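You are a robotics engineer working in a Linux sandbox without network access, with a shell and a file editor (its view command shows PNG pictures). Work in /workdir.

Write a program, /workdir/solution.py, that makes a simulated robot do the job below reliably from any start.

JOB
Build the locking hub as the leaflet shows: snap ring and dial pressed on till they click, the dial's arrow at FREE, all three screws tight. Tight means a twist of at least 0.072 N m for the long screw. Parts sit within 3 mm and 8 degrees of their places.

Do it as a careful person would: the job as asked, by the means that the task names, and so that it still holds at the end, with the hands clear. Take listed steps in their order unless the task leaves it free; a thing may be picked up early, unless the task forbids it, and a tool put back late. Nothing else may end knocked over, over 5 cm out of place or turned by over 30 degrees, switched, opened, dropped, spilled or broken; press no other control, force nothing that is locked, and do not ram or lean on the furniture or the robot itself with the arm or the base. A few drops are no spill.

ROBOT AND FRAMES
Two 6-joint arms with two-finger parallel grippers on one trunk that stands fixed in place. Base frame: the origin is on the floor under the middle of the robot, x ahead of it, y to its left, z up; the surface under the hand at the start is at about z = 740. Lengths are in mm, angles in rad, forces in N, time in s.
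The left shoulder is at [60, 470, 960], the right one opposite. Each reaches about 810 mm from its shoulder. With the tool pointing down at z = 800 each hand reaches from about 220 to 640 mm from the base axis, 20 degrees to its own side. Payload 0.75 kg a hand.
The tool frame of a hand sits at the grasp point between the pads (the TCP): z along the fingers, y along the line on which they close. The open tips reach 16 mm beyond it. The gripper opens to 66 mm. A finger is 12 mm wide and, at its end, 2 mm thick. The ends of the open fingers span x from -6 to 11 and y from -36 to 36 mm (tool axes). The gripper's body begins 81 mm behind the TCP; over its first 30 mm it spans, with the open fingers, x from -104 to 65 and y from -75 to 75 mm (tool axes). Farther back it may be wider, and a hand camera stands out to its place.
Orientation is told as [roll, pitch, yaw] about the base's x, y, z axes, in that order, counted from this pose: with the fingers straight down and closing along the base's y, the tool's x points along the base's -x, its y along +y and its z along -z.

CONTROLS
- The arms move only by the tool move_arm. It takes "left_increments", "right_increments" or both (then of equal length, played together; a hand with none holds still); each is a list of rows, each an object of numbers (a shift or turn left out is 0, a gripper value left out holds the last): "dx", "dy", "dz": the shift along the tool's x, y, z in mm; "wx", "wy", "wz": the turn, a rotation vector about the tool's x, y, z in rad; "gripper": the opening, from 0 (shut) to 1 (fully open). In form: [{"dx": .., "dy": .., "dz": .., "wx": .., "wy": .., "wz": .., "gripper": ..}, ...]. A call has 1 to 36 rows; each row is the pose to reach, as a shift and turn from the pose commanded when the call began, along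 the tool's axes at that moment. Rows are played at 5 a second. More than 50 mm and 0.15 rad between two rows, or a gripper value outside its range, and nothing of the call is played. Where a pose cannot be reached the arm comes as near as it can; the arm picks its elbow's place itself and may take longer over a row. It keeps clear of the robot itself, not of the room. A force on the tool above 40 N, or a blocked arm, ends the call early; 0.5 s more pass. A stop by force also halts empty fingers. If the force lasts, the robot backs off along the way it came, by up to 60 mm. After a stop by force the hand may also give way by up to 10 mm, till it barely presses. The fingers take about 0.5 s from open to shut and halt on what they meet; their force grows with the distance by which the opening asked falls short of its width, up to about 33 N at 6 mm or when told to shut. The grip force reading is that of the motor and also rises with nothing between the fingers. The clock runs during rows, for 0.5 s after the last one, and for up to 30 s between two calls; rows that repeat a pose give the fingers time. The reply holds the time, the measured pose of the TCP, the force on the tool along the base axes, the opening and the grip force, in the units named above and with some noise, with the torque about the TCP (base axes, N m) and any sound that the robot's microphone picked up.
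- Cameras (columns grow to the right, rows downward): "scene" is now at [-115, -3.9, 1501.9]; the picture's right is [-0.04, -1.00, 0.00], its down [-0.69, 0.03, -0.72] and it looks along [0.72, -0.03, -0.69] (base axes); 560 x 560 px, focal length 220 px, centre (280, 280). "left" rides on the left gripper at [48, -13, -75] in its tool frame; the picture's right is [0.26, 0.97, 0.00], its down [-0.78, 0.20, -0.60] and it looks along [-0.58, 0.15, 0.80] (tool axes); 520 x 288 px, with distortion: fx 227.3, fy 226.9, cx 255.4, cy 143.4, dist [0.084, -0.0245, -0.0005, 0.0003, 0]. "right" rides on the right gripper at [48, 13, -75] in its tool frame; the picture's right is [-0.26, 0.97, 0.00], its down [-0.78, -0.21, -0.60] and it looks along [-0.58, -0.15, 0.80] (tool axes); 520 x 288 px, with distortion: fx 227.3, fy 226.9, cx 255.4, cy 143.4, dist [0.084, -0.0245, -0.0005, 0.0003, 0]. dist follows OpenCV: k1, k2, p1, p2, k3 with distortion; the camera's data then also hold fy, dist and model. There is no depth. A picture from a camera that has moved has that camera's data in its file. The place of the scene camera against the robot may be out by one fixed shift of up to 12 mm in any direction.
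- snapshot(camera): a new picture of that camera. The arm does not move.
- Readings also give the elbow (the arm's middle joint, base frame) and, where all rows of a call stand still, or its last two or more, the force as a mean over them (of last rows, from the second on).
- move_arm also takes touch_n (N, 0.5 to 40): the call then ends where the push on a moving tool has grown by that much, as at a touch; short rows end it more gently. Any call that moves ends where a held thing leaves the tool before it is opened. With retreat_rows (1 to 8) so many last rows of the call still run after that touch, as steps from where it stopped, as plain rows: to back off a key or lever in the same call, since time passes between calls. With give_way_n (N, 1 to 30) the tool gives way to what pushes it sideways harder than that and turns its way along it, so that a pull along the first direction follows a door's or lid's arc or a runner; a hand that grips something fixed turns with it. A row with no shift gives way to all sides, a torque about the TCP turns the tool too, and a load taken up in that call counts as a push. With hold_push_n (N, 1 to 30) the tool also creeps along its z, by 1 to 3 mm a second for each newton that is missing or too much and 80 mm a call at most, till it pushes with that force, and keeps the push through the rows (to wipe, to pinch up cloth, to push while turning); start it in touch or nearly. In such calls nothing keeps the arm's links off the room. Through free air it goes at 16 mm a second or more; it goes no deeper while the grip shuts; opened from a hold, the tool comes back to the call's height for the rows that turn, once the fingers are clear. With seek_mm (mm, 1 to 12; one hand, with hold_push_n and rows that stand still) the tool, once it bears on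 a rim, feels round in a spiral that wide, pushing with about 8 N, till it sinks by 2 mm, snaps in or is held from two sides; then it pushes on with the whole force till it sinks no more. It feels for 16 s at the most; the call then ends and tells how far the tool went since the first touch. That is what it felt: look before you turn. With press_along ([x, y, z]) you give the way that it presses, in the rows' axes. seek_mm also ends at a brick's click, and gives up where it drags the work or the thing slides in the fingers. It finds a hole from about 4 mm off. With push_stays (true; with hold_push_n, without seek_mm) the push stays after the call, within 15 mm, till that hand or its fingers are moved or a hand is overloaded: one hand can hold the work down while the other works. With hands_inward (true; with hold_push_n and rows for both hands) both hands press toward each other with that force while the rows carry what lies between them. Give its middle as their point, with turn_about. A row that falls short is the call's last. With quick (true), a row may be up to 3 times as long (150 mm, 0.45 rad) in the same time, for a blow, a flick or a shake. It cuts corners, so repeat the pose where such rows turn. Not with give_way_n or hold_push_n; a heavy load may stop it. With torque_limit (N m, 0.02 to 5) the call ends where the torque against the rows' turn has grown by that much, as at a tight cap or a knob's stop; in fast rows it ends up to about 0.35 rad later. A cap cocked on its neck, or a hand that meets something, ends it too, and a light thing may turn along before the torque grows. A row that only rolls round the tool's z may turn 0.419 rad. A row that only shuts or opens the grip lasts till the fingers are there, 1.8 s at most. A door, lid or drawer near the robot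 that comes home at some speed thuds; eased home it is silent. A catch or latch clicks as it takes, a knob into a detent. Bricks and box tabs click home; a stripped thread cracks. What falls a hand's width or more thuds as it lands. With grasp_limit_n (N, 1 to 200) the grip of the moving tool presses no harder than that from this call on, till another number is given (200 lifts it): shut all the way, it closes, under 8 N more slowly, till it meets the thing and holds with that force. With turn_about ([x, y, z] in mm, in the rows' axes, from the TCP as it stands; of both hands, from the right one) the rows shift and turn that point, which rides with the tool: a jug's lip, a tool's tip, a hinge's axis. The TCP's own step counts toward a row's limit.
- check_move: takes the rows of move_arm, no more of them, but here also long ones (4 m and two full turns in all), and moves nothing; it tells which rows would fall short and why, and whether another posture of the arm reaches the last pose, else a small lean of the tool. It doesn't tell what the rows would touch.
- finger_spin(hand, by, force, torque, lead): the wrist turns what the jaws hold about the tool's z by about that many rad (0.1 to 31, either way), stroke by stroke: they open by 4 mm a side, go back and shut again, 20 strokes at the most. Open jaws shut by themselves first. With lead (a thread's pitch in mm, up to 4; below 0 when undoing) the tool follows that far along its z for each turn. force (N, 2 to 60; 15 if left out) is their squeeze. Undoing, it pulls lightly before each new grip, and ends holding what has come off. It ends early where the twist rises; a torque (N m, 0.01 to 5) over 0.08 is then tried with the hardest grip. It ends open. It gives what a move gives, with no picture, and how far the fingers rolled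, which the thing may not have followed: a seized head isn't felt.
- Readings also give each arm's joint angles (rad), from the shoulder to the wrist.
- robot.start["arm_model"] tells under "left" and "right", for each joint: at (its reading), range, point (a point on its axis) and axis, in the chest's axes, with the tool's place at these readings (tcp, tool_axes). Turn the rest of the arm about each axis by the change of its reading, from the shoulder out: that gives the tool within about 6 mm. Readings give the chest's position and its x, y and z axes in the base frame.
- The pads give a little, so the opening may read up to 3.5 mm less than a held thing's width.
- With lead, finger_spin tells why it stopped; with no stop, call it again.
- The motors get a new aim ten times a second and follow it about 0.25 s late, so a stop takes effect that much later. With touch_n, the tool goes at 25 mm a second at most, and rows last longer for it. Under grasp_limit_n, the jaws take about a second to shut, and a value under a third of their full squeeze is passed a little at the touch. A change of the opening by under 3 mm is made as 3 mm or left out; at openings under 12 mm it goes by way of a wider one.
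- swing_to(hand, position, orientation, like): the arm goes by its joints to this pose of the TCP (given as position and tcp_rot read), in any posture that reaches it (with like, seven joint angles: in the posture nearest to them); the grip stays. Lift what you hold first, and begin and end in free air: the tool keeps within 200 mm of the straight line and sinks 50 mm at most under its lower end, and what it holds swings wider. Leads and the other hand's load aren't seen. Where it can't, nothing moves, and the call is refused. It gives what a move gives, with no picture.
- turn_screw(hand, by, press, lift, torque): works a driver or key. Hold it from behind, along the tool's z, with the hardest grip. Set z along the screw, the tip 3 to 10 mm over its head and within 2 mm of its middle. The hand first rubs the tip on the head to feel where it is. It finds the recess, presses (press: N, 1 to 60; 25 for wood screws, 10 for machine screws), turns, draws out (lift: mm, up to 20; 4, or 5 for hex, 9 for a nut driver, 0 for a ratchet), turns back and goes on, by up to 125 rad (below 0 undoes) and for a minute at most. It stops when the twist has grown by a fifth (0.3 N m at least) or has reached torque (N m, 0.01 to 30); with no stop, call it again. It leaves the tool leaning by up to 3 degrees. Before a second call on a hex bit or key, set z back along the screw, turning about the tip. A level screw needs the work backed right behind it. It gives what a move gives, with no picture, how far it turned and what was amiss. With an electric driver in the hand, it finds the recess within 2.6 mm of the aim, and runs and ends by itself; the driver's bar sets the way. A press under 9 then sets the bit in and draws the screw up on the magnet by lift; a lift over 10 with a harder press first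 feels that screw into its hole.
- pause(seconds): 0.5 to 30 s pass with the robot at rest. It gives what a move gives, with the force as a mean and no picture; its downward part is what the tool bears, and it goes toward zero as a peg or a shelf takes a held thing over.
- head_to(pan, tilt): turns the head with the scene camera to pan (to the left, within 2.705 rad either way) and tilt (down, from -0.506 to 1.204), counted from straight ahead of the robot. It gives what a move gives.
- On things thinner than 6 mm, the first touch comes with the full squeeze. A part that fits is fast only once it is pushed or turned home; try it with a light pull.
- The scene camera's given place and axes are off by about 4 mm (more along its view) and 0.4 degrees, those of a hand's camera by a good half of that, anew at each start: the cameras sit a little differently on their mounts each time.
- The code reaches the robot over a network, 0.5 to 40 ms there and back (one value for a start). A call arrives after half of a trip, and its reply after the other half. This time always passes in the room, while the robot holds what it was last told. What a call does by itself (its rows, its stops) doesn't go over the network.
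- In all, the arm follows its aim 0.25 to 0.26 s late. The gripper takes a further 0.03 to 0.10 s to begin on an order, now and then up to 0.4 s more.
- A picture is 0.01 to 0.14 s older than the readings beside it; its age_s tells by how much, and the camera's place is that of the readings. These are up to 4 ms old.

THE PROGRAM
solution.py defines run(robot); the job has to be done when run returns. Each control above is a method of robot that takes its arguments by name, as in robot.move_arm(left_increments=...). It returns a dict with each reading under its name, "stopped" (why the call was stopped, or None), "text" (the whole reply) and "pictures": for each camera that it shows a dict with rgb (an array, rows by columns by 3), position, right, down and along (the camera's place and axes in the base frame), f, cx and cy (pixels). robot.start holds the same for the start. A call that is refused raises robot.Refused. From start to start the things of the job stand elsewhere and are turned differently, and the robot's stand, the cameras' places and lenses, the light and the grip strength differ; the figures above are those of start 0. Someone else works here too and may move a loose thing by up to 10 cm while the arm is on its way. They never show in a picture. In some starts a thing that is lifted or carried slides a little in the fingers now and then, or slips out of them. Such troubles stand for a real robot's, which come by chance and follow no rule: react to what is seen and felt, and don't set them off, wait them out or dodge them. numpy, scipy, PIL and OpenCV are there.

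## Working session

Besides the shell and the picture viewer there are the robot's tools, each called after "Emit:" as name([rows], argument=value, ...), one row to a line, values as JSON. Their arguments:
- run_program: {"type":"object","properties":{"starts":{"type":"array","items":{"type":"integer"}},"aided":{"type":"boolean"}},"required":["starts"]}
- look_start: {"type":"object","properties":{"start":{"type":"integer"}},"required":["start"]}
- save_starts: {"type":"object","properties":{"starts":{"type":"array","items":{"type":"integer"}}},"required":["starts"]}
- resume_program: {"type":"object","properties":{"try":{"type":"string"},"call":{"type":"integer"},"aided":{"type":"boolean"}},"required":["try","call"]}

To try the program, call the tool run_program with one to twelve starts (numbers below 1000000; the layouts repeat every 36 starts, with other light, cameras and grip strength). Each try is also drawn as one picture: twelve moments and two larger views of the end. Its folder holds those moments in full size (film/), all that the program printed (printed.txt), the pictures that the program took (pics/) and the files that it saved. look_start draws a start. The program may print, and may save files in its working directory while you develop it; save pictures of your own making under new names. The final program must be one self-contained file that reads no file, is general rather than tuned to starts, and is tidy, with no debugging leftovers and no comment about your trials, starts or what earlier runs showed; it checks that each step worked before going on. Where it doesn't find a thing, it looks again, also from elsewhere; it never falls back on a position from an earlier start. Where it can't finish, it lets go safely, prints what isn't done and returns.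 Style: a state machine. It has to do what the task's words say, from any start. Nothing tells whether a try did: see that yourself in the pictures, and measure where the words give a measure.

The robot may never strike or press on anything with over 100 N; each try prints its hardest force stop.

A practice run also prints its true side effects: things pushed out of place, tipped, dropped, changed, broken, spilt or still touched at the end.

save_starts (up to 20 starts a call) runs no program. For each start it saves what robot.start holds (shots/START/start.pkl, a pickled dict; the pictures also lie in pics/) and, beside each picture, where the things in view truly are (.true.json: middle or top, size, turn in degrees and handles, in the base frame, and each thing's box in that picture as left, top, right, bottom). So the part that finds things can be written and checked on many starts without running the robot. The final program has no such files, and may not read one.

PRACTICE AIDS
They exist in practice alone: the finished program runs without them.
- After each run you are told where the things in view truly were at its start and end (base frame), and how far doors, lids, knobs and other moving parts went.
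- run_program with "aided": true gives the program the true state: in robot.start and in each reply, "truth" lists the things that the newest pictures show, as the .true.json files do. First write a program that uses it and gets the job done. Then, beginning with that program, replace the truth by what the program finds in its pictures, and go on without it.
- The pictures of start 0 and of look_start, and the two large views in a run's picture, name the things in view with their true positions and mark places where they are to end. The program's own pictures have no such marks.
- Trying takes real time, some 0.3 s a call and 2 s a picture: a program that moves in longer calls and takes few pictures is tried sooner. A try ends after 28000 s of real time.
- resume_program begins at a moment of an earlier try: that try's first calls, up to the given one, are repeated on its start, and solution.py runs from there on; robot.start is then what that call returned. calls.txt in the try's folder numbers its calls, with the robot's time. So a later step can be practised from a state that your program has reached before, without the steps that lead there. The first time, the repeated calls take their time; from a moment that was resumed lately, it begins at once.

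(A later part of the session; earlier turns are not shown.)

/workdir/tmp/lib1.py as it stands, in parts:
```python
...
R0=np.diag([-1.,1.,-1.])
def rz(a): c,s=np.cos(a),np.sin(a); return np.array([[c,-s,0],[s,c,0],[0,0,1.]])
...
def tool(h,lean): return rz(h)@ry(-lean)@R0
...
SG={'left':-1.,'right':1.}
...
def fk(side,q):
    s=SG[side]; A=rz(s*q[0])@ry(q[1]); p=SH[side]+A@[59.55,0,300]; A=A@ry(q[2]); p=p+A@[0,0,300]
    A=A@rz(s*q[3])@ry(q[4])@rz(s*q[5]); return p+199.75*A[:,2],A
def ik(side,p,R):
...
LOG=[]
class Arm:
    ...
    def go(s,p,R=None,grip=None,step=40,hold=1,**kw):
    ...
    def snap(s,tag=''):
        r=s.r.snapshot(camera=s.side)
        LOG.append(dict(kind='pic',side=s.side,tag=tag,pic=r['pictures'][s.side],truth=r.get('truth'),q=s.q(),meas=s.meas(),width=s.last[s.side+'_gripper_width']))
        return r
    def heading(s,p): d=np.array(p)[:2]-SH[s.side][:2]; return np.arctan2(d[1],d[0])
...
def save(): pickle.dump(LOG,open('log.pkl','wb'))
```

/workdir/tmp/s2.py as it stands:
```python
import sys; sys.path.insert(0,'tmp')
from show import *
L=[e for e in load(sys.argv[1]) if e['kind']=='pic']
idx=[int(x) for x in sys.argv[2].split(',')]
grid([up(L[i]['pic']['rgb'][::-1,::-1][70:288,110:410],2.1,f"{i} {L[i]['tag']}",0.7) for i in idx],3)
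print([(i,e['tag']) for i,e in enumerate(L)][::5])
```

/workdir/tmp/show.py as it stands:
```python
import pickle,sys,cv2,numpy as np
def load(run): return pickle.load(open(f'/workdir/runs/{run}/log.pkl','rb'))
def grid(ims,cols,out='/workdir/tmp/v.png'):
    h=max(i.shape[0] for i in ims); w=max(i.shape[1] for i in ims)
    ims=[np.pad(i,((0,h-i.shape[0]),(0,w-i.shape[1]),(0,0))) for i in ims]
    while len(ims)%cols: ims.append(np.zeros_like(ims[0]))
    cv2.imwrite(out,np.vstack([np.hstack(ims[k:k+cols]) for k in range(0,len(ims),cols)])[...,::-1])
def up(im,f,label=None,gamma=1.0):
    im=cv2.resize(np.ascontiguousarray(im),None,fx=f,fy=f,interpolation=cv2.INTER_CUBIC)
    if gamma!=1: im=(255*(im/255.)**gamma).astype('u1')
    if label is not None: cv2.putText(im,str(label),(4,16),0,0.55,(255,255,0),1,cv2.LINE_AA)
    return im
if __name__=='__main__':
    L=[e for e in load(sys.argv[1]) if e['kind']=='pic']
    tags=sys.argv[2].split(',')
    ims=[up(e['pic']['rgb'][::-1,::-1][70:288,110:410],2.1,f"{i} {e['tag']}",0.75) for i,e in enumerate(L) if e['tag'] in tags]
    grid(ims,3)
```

View /workdir/tmp/v.png

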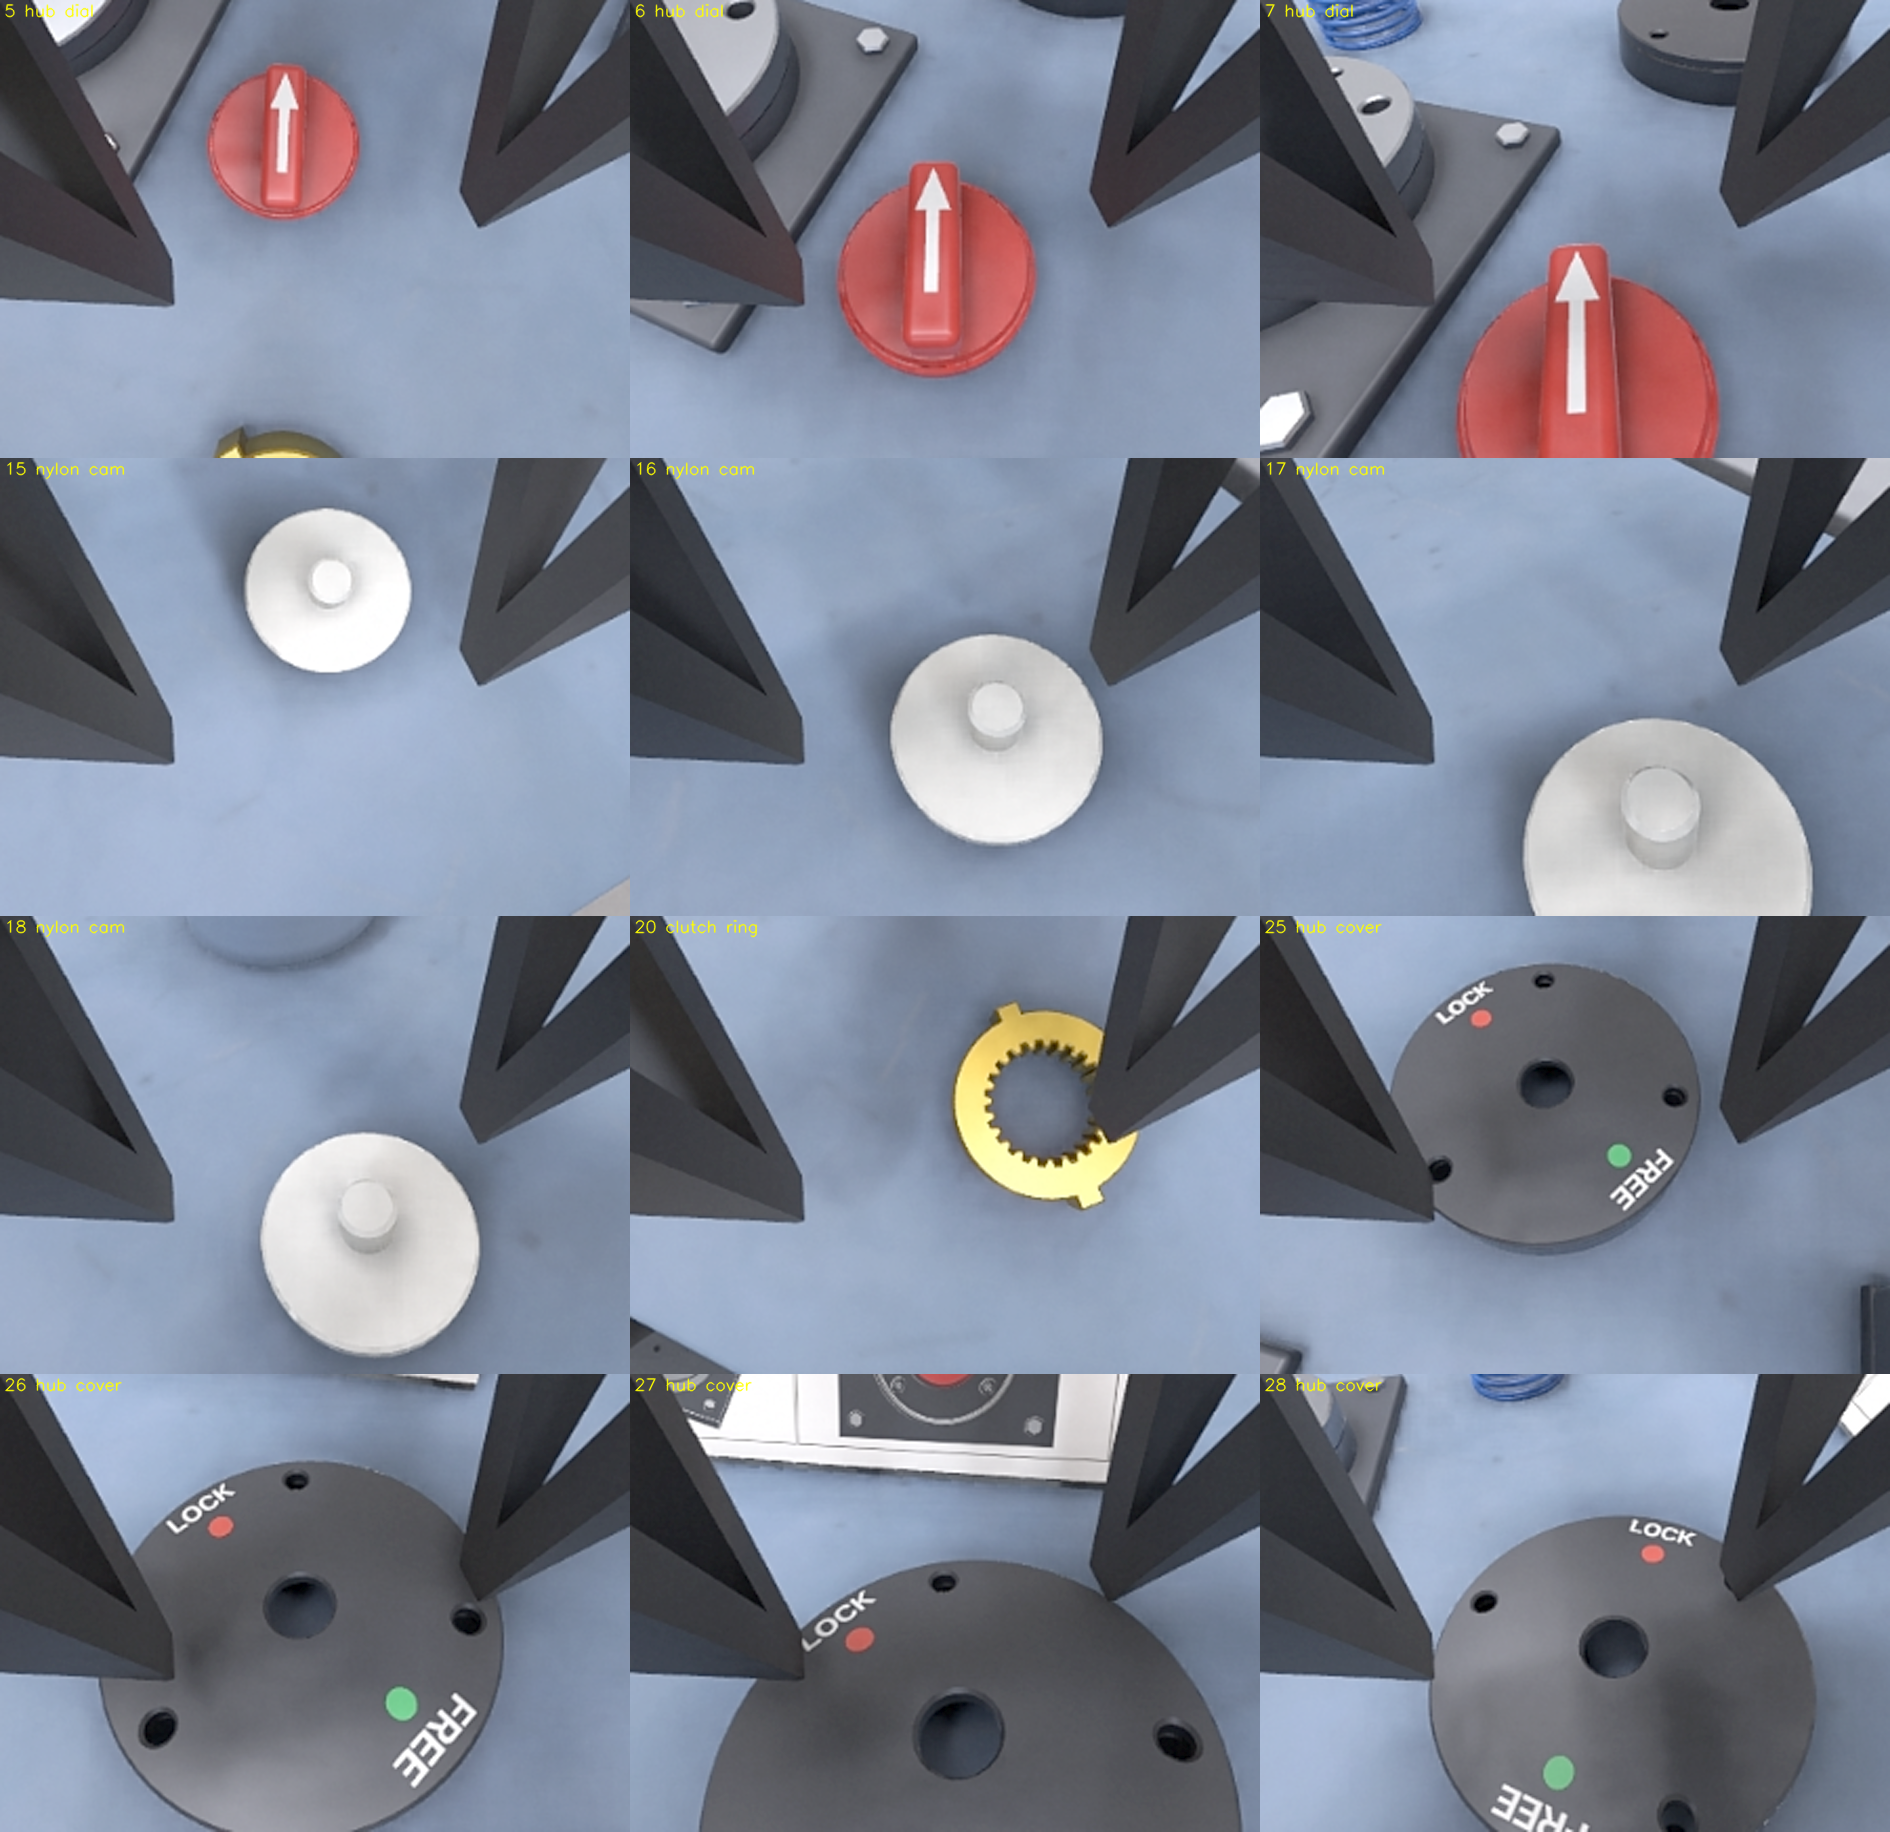

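```bash
cd /workdir; python3 tmp/s2.py 007_start12 30,32,35,36,38,40,42,46,50,51,52,56
```

```text
[(0, 'base'), (5, 'hub dial'), (10, 'hub body'), (15, 'nylon cam'), (20, 'clutch ring'), (25, 'hub cover'), (30, 'stubby screwdriver'), (35, 'drive gear'), (40, 'snap ring'), (45, 'bronze thrust washer'), (50, 'long screw'), (55, 'dowel pin')]
```

View /workdir/tmp/v.png

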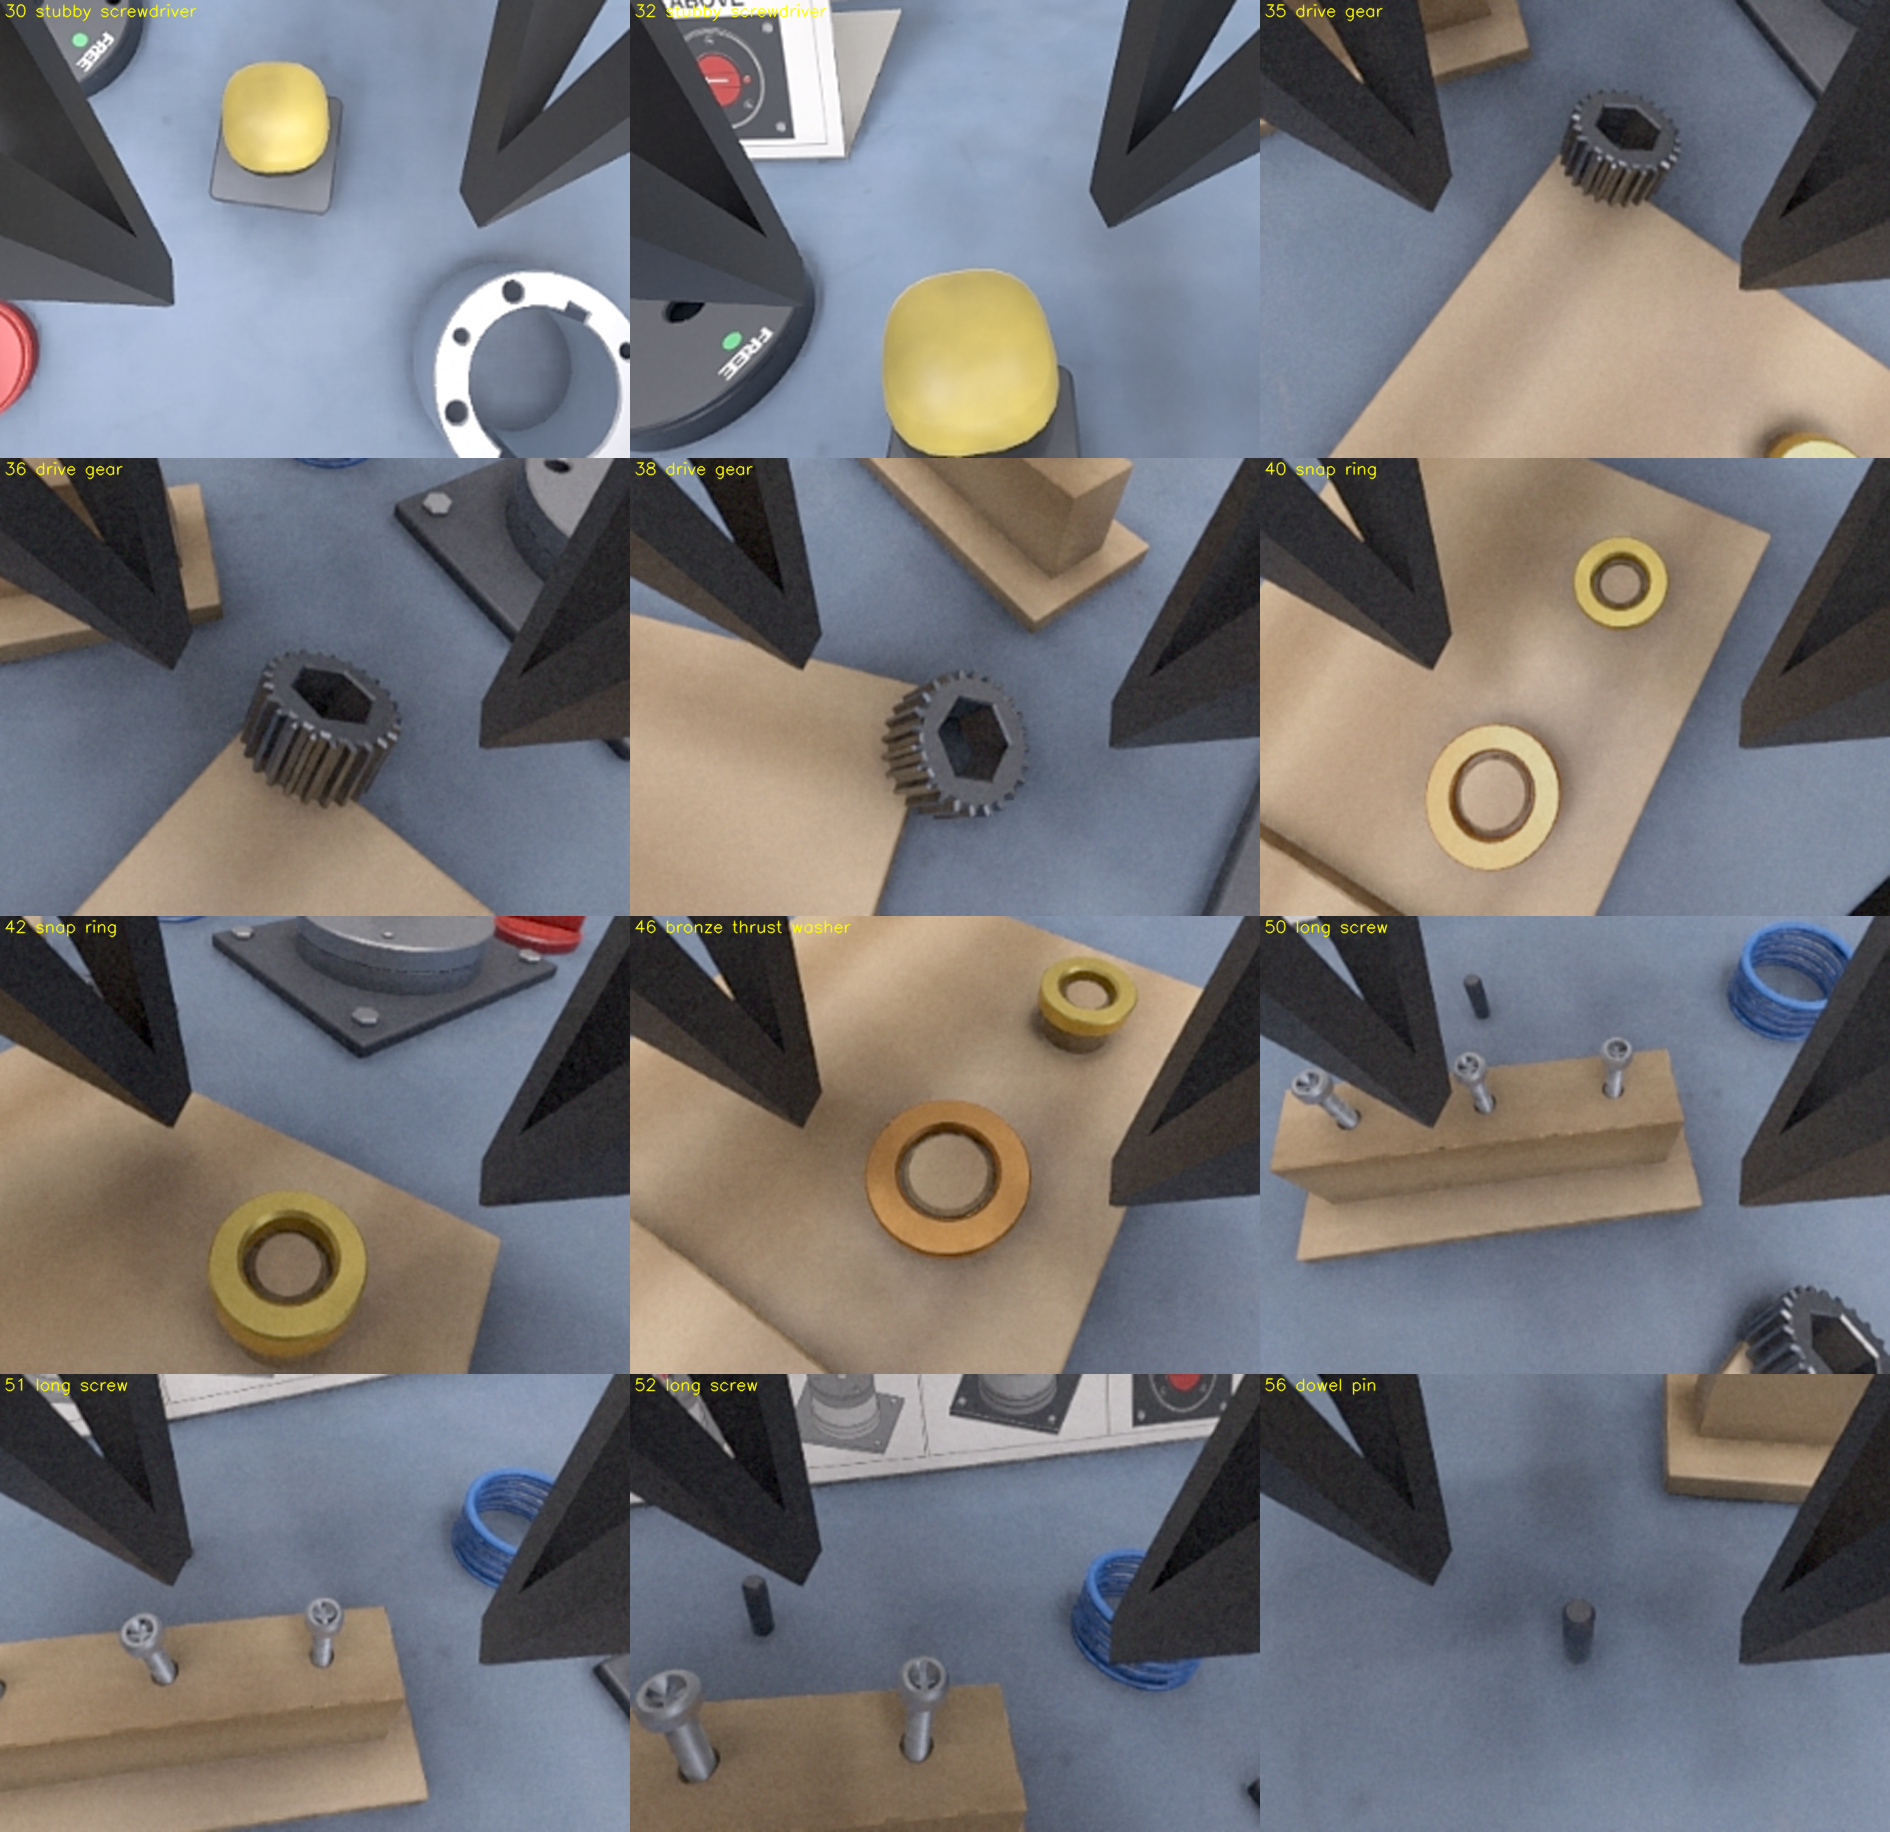

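```bash
cd /workdir
cat > tmp/rect.py <<'E'
import sys; sys.path.insert(0,'/workdir/tmp')
from show import *
def projw(c,P):
    d=P-c['position']; x=d@c['right'];y=d@c['down'];z=d@c['along']; x=x/z;y=y/z
    k1,k2,p1,p2,_=c['dist']; r=x*x+y*y; g=1+k1*r+k2*r*r
    return c['cx']+c['f']*(x*g+2*p1*x*y+p2*(r+2*x*x)), c['cy']+c['fy']*(y*g+p1*(r+2*y*y)+2*p2*x*y)
if __name__=='__main__':
    L=[e for e in load('007_start12') if e['kind']=='pic']
    ims=[]
    for i in (0,1):
        c=L[i]['pic']; print({k:v for k,v in c.items() if k!='rgb'})
        xs=np.arange(530,370,-0.2); ys=np.arange(10,-150,-0.2); X,Y=np.meshgrid(xs,ys,indexing='ij')
        u,v=projw(c,np.stack([X,Y,np.full_like(X,766)],-1))
        ims.append(cv2.remap(c['rgb'],u.astype('f4'),v.astype('f4'),cv2.INTER_CUBIC))
    ims.append(cv2.resize(L[1]['pic']['rgb'][110:190,170:250],None,fx=10,fy=10,interpolation=cv2.INTER_NEAREST))
    grid(ims[:2],2)
E
python3 tmp/rect.py
```

```text
{'position': array([402.5, -91. , 919.3]), 'right': array([-0.5234,  0.85  , -0.0592]), 'down': array([0.7704, 0.5017, 0.3932]), 'along': array([ 0.3639,  0.1603, -0.9175]), 'f': 227.3, 'cx': 255.4, 'cy': 143.4, 'fy': 226.9, 'dist': array([ 0.084 , -0.0245, -0.0005,  0.0003,  0.    ]), 'model': 'radial', 'age_s': 0.039}
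{'position': array([407.5, -86.2, 882.4]), 'right': array([-0.5207,  0.8538, -0.0076]), 'down': array([0.6956, 0.4293, 0.5761]), 'along': array([ 0.4951,  0.2947, -0.8173]), 'f': 227.3, 'cx': 255.4, 'cy': 143.4, 'fy': 226.9, 'dist': array([ 0.084 , -0.0245, -0.0005,  0.0003,  0.    ]), 'model': 'radial', 'age_s': 0.04}
```

View /workdir/tmp/v.png

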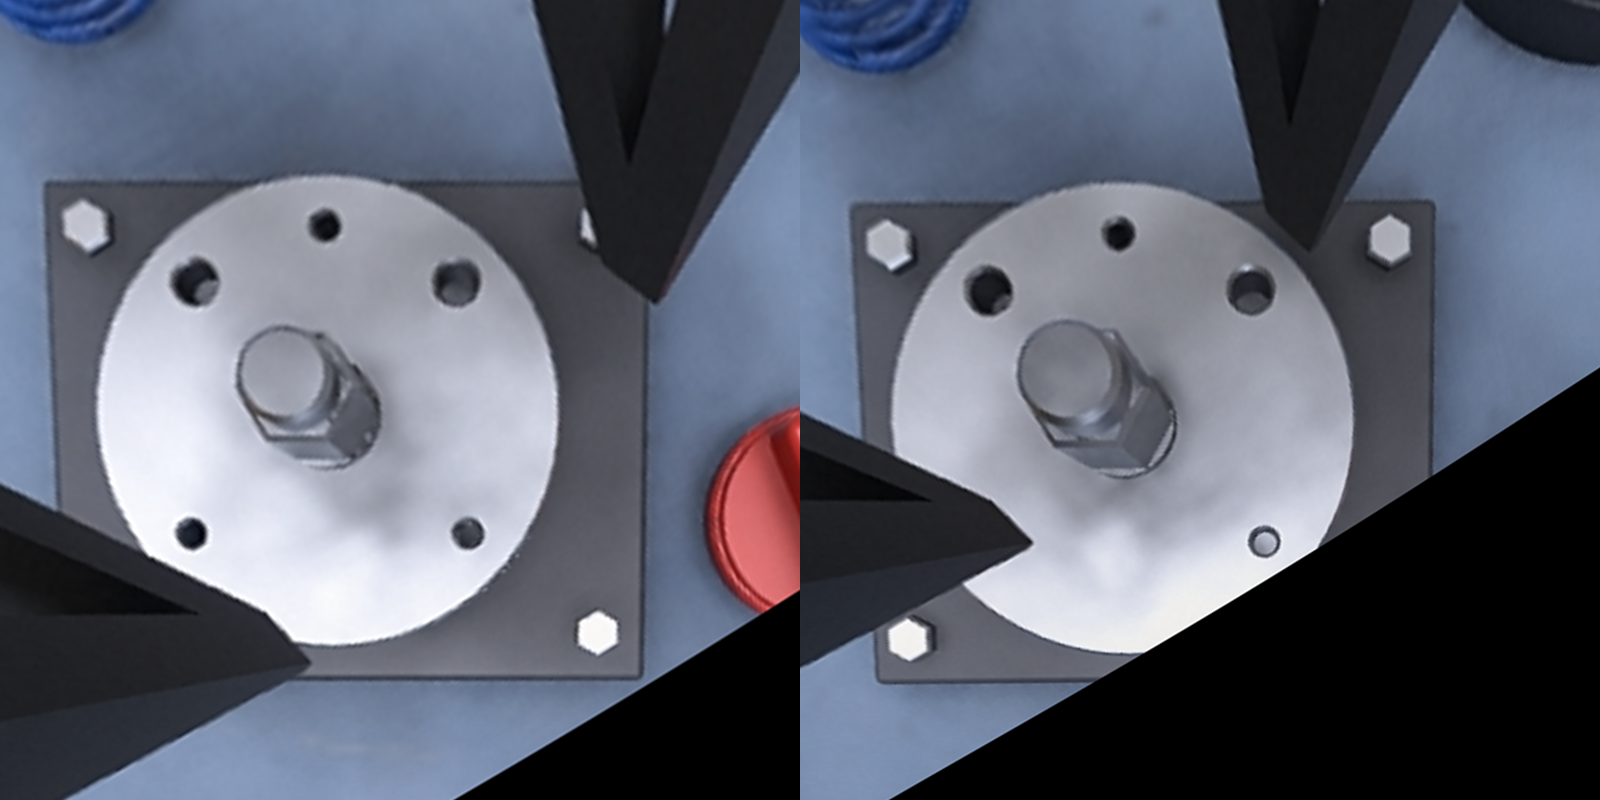

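```bash
cd /workdir; cat > tmp/e5.py <<'E'
BASE={12:(447,-65),8:(452,30),19:(455,-20)}
def run(robot):
    a=Arm(robot,'right'); b=Arm(robot,'left')
    a.go([300,-350,1000],R0); b.go([330,400,1000],R0)
    c=np.array([450,0,768.])
    rng=np.random.default_rng(1)
    r=robot.snapshot(camera='scene'); LOG.append(dict(kind='scene',pic=r['pictures']['scene'],truth=r['truth']))
    T={t['name']:t for t in r['truth']}
    c[:2]=BASE[12] if T['hub body']['centre'][1]<-400 else BASE[8]
    for arm in (a,b):
        h0=arm.heading(c); n=0
        arm.go(c+rz(h0)@[-100,0,150],tool(h0,0.2))
        while n<26:
            h=h0+rng.uniform(-1.3,1.3); lean=rng.uniform(-0.3,0.7); d=rng.uniform(60,150)
            R=tool(h,lean); look=R@np.array([-0.58,0,0.8])
            p=c-look*d+rng.normal(0,10,3)
            p[2]=max(p[2],835)
            q=ik(arm.side,p,R)
            if q is None or q[2]<0.45: continue
            arm.go(p,R); arm.snap('base'); n+=1
            if n%6==0:
                for s in (1,-1):
                    dq=s*np.full(6,0.03)
                    arm.go(*fk(arm.side,q+dq)); arm.go(p,R); arm.snap('back%d'%s)
        arm.go([330,-400*SG[arm.side],1000],R0)
        for g in (1,0.8,0.6,0.4,0.2,0.1,0):
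            arm.go(arm.p,tool(0,0.9),grip=g,hold=4); arm.snap('grip')
        arm.go(arm.p,R0,grip=1)
    save()
E
cat tmp/lib1.py tmp/e5.py > solution.py
```

```text
(no output)
```

Emit:
run_program(starts=[12,8,48], aided=true)

```text
start 12: the program crashed; ended at 234 s after 175 calls; force stops 0; side effects: none; picture: runs/008_start12/film.png
truly, at the start (base frame, mm): dowel pin middle [606.0, 134.0, 753.0], turned 151.0 degrees; dowel pin middle [474.0, 257.0, 753.0], turned -101.0 degrees; bronze thrust washer middle [302.0, 151.0, 766.0], turned -67.0 degrees; drive gear middle [433.0, 78.0, 758.0], turned 132.0 degrees; return spring middle [561.0, 0.0, 753.0], turned 172.0 degrees; hub body middle [446.0, -413.0, 757.0], turned -24.0 degrees; clutch ring middle [315.0, -227.0, 747.0], turned 52.0 degrees; nylon cam middle [340.0, -537.0, 753.0], turned -172.0 degrees; hub cover middle [583.0, -175.0, 750.0], turned 58.0 degrees; snap ring middle [324.0, 85.0, 767.0], turned -67.0 degrees; long screw middle [543.0, 183.0, 784.0], turned -105.0 degrees; long screw middle [533.0, 145.0, 784.0], turned -105.0 degrees; long screw middle [523.0, 106.0, 784.0], turned -105.0 degrees; hub dial middle [426.0, -176.0, 752.0], turned -157.0 degrees; gear board middle [338.0, 156.0, 753.0], turned -67.0 degrees; stubby screwdriver middle [531.0, -299.0, 794.0], turned -97.0 degrees
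truly, at the end (base frame, mm): dowel pin middle [474.0, 257.0, 753.0], turned -101.0 degrees; bronze thrust washer middle [302.0, 151.0, 766.0], turned -67.0 degrees; drive gear middle [433.0, 78.0, 758.0], turned 132.0 degrees; return spring middle [561.0, 0.0, 753.0], turned 172.0 degrees; hub body middle [446.0, -413.0, 757.0], turned -24.0 degrees; clutch ring middle [315.0, -227.0, 747.0], turned 52.0 degrees; nylon cam middle [340.0, -537.0, 753.0], turned -172.0 degrees; hub cover middle [583.0, -175.0, 750.0], turned 58.0 degrees; snap ring middle [324.0, 85.0, 767.0], turned -67.0 degrees; long screw middle [543.0, 183.0, 784.0], turned -105.0 degrees; hub dial middle [426.0, -176.0, 752.0], turned -157.0 degrees; gear board middle [338.0, 156.0, 753.0], turned -67.0 degrees; stubby screwdriver middle [531.0, -299.0, 794.0], turned -97.0 degrees; long screw holder middle [533.0, 145.0, 766.0], turned -105.0 degrees; screwdriver holder middle [529.0, -295.0, 760.0], turned -91.0 degrees
Traceback (most recent call last):
  File "solution.py", line 94, in run
    arm.go([330,-400*SG[arm.side],1000],R0)
    ~~~~~~^^^^^^^^^^^^^^^^^^^^^^^^^^^^^^^^^
  File "solution.py", line 60, in go
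    return s.play(poses,grip,**kw)
           ~~~~~~^^^^^^^^^^^^^^^^^
  File "solution.py", line 41, in play
    s.last=s.r.move_arm(**{s.side+'_increments':rows},**kw)
           ~~~~~~~~~~~~^^^^^^^^^^^^^^^^^^^^^^^^^^^^^^^^^^^^
Refused: row 1 steps farther than a row can; nothing moved

start 8: the program ran to its end; ended at 259 s after 189 calls; force stops 0; side effects: none; picture: runs/008_start8/film.png
truly, at the start (base frame, mm): bronze thrust washer middle [334.0, 277.0, 766.0], turned -90.0 degrees; drive gear middle [517.0, 61.0, 755.0], turned -114.0 degrees; return spring middle [317.0, 7.0, 753.0], turned 43.0 degrees; hub body middle [405.0, -356.0, 757.0], turned 6.0 degrees; clutch ring middle [314.0, -126.0, 747.0], turned 176.0 degrees; nylon cam middle [530.0, -25.0, 753.0], turned -77.0 degrees; hub cover middle [422.0, -93.0, 750.0], turned 10.0 degrees; snap ring middle [329.0, 207.0, 767.0], turned -90.0 degrees; long screw middle [557.0, 281.0, 784.0], turned -109.0 degrees; long screw middle [544.0, 244.0, 784.0], turned -109.0 degrees; long screw middle [531.0, 206.0, 784.0], turned -109.0 degrees; hub dial middle [385.0, -251.0, 752.0], turned -118.0 degrees; stubby screwdriver middle [584.0, -175.0, 794.0], turned -93.0 degrees; screwdriver holder middle [583.0, -171.0, 760.0], turned -87.0 degrees; gear board middle [369.0, 266.0, 753.0], turned -90.0 degrees; long screw holder middle [544.0, 244.0, 766.0], turned -109.0 degrees
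truly, at the end (base frame, mm): bronze thrust washer middle [334.0, 277.0, 766.0], turned -90.0 degrees; drive gear middle [517.0, 61.0, 755.0], turned -114.0 degrees; return spring middle [317.0, 7.0, 753.0], turned 43.0 degrees; hub body middle [405.0, -356.0, 757.0], turned 6.0 degrees; clutch ring middle [314.0, -126.0, 747.0], turned 176.0 degrees; nylon cam middle [530.0, -25.0, 753.0], turned -77.0 degrees; hub cover middle [422.0, -93.0, 750.0], turned 10.0 degrees; snap ring middle [329.0, 207.0, 767.0], turned -90.0 degrees; hub dial middle [385.0, -251.0, 752.0], turned -118.0 degrees; gear board middle [369.0, 266.0, 753.0], turned -90.0 degrees; long screw holder middle [544.0, 244.0, 766.0], turned -109.0 degrees; stubby screwdriver middle [584.0, -175.0, 794.0], turned -93.0 degrees; screwdriver holder middle [583.0, -171.0, 760.0], turned -87.0 degrees

start 48: the program crashed; ended at 234 s after 175 calls; force stops 0; side effects: none; picture: runs/008_start48/film.png
truly, at the start (base frame, mm): dowel pin middle [606.0, 134.0, 753.0], turned 151.0 degrees; dowel pin middle [474.0, 257.0, 753.0], turned -101.0 degrees; bronze thrust washer middle [302.0, 151.0, 766.0], turned -67.0 degrees; drive gear middle [433.0, 78.0, 758.0], turned 132.0 degrees; return spring middle [561.0, 0.0, 753.0], turned 172.0 degrees; hub body middle [446.0, -413.0, 757.0], turned -24.0 degrees; clutch ring middle [315.0, -227.0, 747.0], turned 52.0 degrees; nylon cam middle [340.0, -537.0, 753.0], turned -172.0 degrees; hub cover middle [583.0, -175.0, 750.0], turned 58.0 degrees; snap ring middle [324.0, 85.0, 767.0], turned -67.0 degrees; long screw middle [543.0, 183.0, 784.0], turned -105.0 degrees; long screw middle [533.0, 145.0, 784.0], turned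 -105.0 degrees; long screw middle [523.0, 106.0, 784.0], turned -105.0 degrees; hub dial middle [426.0, -176.0, 752.0], turned -157.0 degrees; stubby screwdriver middle [531.0, -299.0, 794.0], turned -97.0 degrees; screwdriver holder middle [529.0, -295.0, 760.0], turned -91.0 degrees
truly, at the end (base frame, mm): dowel pin middle [474.0, 257.0, 753.0], turned -101.0 degrees; drive gear middle [433.0, 78.0, 758.0], turned 132.0 degrees; return spring middle [561.0, 0.0, 753.0], turned 172.0 degrees; hub body middle [446.0, -413.0, 757.0], turned -24.0 degrees; clutch ring middle [315.0, -227.0, 747.0], turned 52.0 degrees; nylon cam middle [340.0, -537.0, 753.0], turned -172.0 degrees; hub cover middle [583.0, -175.0, 750.0], turned 58.0 degrees; snap ring middle [324.0, 85.0, 767.0], turned -67.0 degrees; long screw middle [523.0, 106.0, 784.0], turned -105.0 degrees; hub dial middle [426.0, -176.0, 752.0], turned -157.0 degrees; gear board middle [338.0, 156.0, 753.0], turned -67.0 degrees; stubby screwdriver middle [531.0, -299.0, 794.0], turned -97.0 degrees; long screw holder middle [533.0, 145.0, 766.0], turned -105.0 degrees; screwdriver holder middle [529.0, -295.0, 760.0], turned -91.0 degrees
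Traceback (most recent call last):
  File "solution.py", line 94, in run
    arm.go([330,-400*SG[arm.side],1000],R0)
    ~~~~~~^^^^^^^^^^^^^^^^^^^^^^^^^^^^^^^^^
  File "solution.py", line 60, in go
    return s.play(poses,grip,**kw)
           ~~~~~~^^^^^^^^^^^^^^^^^
  File "solution.py", line 41, in play
    s.last=s.r.move_arm(**{s.side+'_increments':rows},**kw)
           ~~~~~~~~~~~~^^^^^^^^^^^^^^^^^^^^^^^^^^^^^^^^^^^^
Refused: row 1 steps farther than a row can; nothing moved
```

```bash
ls /workdir/runs
```

```text
002_start1
003_start0
004_start16
004_start2
005_start2
007_start12
008_start12
008_start48
008_start8
```

```bash
cd /workdir; mkdir -p src; cat > src/a_math.py <<'E'
import itertools

import cv2
import numpy as np
from scipy import ndimage
from scipy.spatial.transform import Rotation

UP = np.array([0.0, 0.0, 1.0])
TABLE = 740.0


# ---------------------------------------------------------------- geometry

def rot_x(a):
    c, s = np.cos(a), np.sin(a)
    return np.array([[1.0, 0, 0], [0, c, -s], [0, s, c]])


def rot_y(a):
    c, s = np.cos(a), np.sin(a)
    return np.array([[c, 0, s], [0, 1.0, 0], [-s, 0, c]])


def rot_z(a):
    c, s = np.cos(a), np.sin(a)
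    return np.array([[c, -s, 0], [s, c, 0], [0, 0, 1.0]])


def rot_exp(w):
    return cv2.Rodrigues(np.asarray(w, float))[0]


def rot_log(R):
    return Rotation.from_matrix(R).as_rotvec()


def pose(p=(0, 0, 0), R=None):
    T = np.eye(4)
    T[:3, 3] = p
    if R is not None:
        T[:3, :3] = R
    return T


def inv(T):
    return pose(-T[:3, :3].T @ T[:3, 3], T[:3, :3].T)


def apply(T, P):
    return np.asarray(P, float) @ T[:3, :3].T + T[:3, 3]


def shifted(T, d):
    return pose(T[:3, 3] + d, T[:3, :3])


def twist(x):
    """The small motion given by a shift and a rotation vector."""
    return pose(x[:3], rot_exp(x[3:]))


def untwist(T):
    return np.r_[T[:3, 3], rot_log(T[:3, :3])]


def wrap(a, period=2 * np.pi):
    return (a + period / 2) % period - period / 2


def unit(v):
    return v / np.maximum(np.linalg.norm(v, axis=-1, keepdims=True), 1e-9)


def norm(v):
    return float(np.linalg.norm(v))


def polar(r, angle, z=0.0):
    return np.array([r * np.cos(angle), r * np.sin(angle), z])


def yaw_of(T):
    return float(np.arctan2(T[1, 0] - T[0, 1], T[0, 0] + T[1, 1]))


def tilt_of(T):
    return float(np.arccos(np.clip(T[2, 2], -1, 1)))


def turn_between(a, b):
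    """The shortest rotation that takes direction a to direction b."""
    axis = np.cross(a, b)
    return rot_exp(unit(axis) * np.arctan2(norm(axis), a @ b))

E
cat > tmp/vis0.py <<'E'
exec(open('/workdir/src/a_math.py').read())
class Picture:
    def __init__(self, data):
        self.rgb = data["rgb"].astype(np.float32)
        self.gray = self.rgb.mean(2)
        u, _, vt = np.linalg.svd(np.column_stack([data["right"], data["down"], data["along"]]))
        self.read = pose(data["position"], u @ vt)
        self.focal = np.array([data["f"], data.get("fy", data["f"])])
        self.centre = np.array([data["cx"], data["cy"]])
        self.dist = np.asarray(data.get("dist", np.zeros(5)), float)
        self.blocked = np.zeros(self.gray.shape, bool)
    def pixels(self, P):
        z = np.maximum(P[..., 2], 1.0)
        x, y = np.clip(P[..., 0] / z, -1.6, 1.6), np.clip(P[..., 1] / z, -1.2, 1.2)
        k1, k2, p1, p2, k3 = self.dist
        r = x * x + y * y
        g = 1 + r * (k1 + r * (k2 + r * k3))
        xy = np.stack([x * g + 2 * p1 * x * y + p2 * (r + 2 * x * x), y * g + p1 * (r + 2 * y * y) + 2 * p2 * x * y], -1)
        return xy * self.focal + self.centre
    def rays(self,uv):
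        K=np.array([[self.focal[0],0,self.centre[0]],[0,self.focal[1],self.centre[1]],[0,0,1]])
        xy=cv2.undistortPoints(np.asarray(uv,float).reshape(-1,1,2),K,self.dist).reshape(-1,2)
        return np.c_[xy,np.ones(len(xy))]
def sample(img,uv):
    return ndimage.map_coordinates(img,[uv[...,1],uv[...,0]],order=1,mode='nearest')
def circle(r,z,sign,c=(0,0),n=None,ph=0.0):
    n=n or int(max(14,r*2.2)); a=np.arange(n)*2*np.pi/n+ph
    o=np.c_[np.cos(a),np.sin(a),0*a]
    return np.c_[o*r+[c[0],c[1],z],np.cross(UP,o),o,np.full(n,sign)]
def segment(a,b,out,sign,n):
    a,b=np.array(a,float),np.array(b,float); t=(np.arange(n)+.5)[:,None]/n
    return np.c_[a+t*(b-a),np.tile(unit(b-a),(n,1)),np.tile(out,(n,1)),np.full(n,sign)]
def polygon(pts,z,sign,step=3.0):
    E=[]
    for a,b in zip(pts,np.roll(pts,-1,0)):
        d=np.r_[b-a,0]; E.append(segment([*a,z],[*b,z],unit(np.cross(d,UP)),sign,max(2,int(norm(d)/step))))
    return np.vstack(E)
def hidden(P,eye,solids):
    d=unit(eye-P); Q=P[:,None]+d[:,None]*np.arange(1.0,70,1.5)[None,:,None]
    h=np.zeros(Q.shape[:2],bool)
    for (cx,cy,ro,ri,z0,z1) in solids:
        r=np.hypot(Q[...,0]-cx,Q[...,1]-cy); h|=(r<ro)&(r>=ri)&(Q[...,2]>z0)&(Q[...,2]<z1)
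    return h.any(1)
def search(pic,T,E,reach,img=None,minc=4):
    img=pic.gray if img is None else img
    Pc=apply(T,E[:,:3]); uv=pic.pixels(Pc); R=T[:3,:3]
    t=unit(pic.pixels(Pc+0.1*E[:,3:6]@R.T)-uv); n=np.c_[t[:,1],-t[:,0]]
    n*=np.where(((pic.pixels(Pc+0.1*E[:,6:9]@R.T)-uv)*n).sum(1)<0,-1,1)[:,None]
    s=np.arange(-reach-1,reach+1.01,0.5)
    G=uv[:,None]+s[None,:,None]*n[:,None]
    prof=sum(sample(img,G+k*t[:,None]) for k in (-0.7,0,0.7))/3
    g=ndimage.gaussian_filter1d(prof,1.2,axis=1,order=1,mode='nearest')*2
    g=np.where(E[:,9:10]==0,abs(g),g*E[:,9:10])
    peak=(g[:,1:-1]>=g[:,:-2])&(g[:,1:-1]>g[:,2:])
    sc=np.where(peak,g[:,1:-1]*np.exp(-0.5*(s[1:-1]/(reach*0.8))**2),0)
    k=sc.argmax(1)+1; i=np.arange(len(k))
    a,b,c=g[i,k-1],g[i,k],g[i,k+1]
    off=s[k]+0.25*(a-c)/np.minimum(a-2*b+c,-1e-6)
    H,W=img.shape
    inside=(uv[:,0]>3)&(uv[:,0]<W-4)&(uv[:,1]>3)&(uv[:,1]<H-4)&(Pc[:,2]>10)
    ui=np.clip(np.round(uv).astype(int),0,[W-1,H-1])
    inside&=~pic.blocked[ui[:,1],ui[:,0]]
    ok=inside&(sc.max(1)>0)&(b>minc)
    return uv,n,np.where(ok,off,0),b,ok,inside
def fit(pic,T,model,reaches=(12,8,5,3,2,2),sig=(20,20,20,.1,.1,.1),img=None):
    T0=T.copy(); W0=np.diag(1/np.array(sig,float)**2)
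    for reach in reaches:
        eye=inv(T)[:3,3]; E,solids=model(eye); E=E[~hidden(E[:,:3],eye,solids)]
        uv,n,off,b,ok,inside=search(pic,T,E,reach,img)
        P=E[ok,:3]; tgt=(uv+n*off[:,None])[ok]; nn=n[ok]; wc=np.minimum(b[ok]/15,1)
        for it in range(5):
            Pc=apply(T,P); r=((tgt-pic.pixels(Pc))*nn).sum(1)
            gpc=np.c_[nn*pic.focal/Pc[:,2:],-(nn*pic.focal*Pc[:,:2]).sum(1)/Pc[:,2]**2]@T[:3,:3]
            J=np.c_[gpc,np.cross(P,gpc)]
            sc=max(0.35,reach*0.25*0.8**it); w=wc/(1+(r/sc)**2)**2/0.5**2
            H=J.T@(J*w[:,None])+W0
            T=T@twist(np.linalg.solve(H,J.T@(w*r)-W0@untwist(inv(T0)@T)))
    return dict(T=T,cov=np.linalg.inv(H),score=(abs(r)<0.8).sum()/max(inside.sum(),1),n=int(inside.sum()),P=P,tgt=tgt,nn=nn,r=r,E=E[inside],wc=wc)
def draw(pic,T,E,f=3,crop=None,extra=None,gamma=0.8):
    im=cv2.resize((255*(pic.rgb/255)**gamma).astype('u1'),None,fx=f,fy=f,interpolation=cv2.INTER_CUBIC)
    uv=pic.pixels(apply(T,E[:,:3]))
    for u,v in (uv+.5)*f-.5: cv2.circle(im,(int(round(u)),int(round(v))),1,(255,0,0),-1)
    if crop:
        c=(np.median(uv,0)*f).astype(int); x0=int(np.clip(c[0]-crop//2,0,im.shape[1]-crop)); y0=int(np.clip(c[1]-crop//2,0,im.shape[0]-crop))
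        im=im[y0:y0+crop,x0:x0+crop]
    return im[::-1,::-1].copy()
E
cat > tmp/fing.py <<'E'
import sys; sys.path.insert(0,'/workdir/tmp')
from show import *
L=[e for e in load('008_start8') if e['kind']=='pic' and e['tag']=='grip']
print([(e['side'],e['width']) for e in L])
grid([up(L[i]['pic']['rgb'],1.85,L[i]['width'],0.5) for i in (0,2,4,6,7,13)],2)
E
python3 tmp/fing.py
```

```text
[('right', 66.0), ('right', 52.9), ('right', 40.0), ('right', 26.0), ('right', 13.1), ('right', 6.0), ('right', 0.0), ('left', 66.0), ('left', 52.9), ('left', 40.0), ('left', 26.0), ('left', 13.1), ('left', 6.0), ('left', 0.0)]
```

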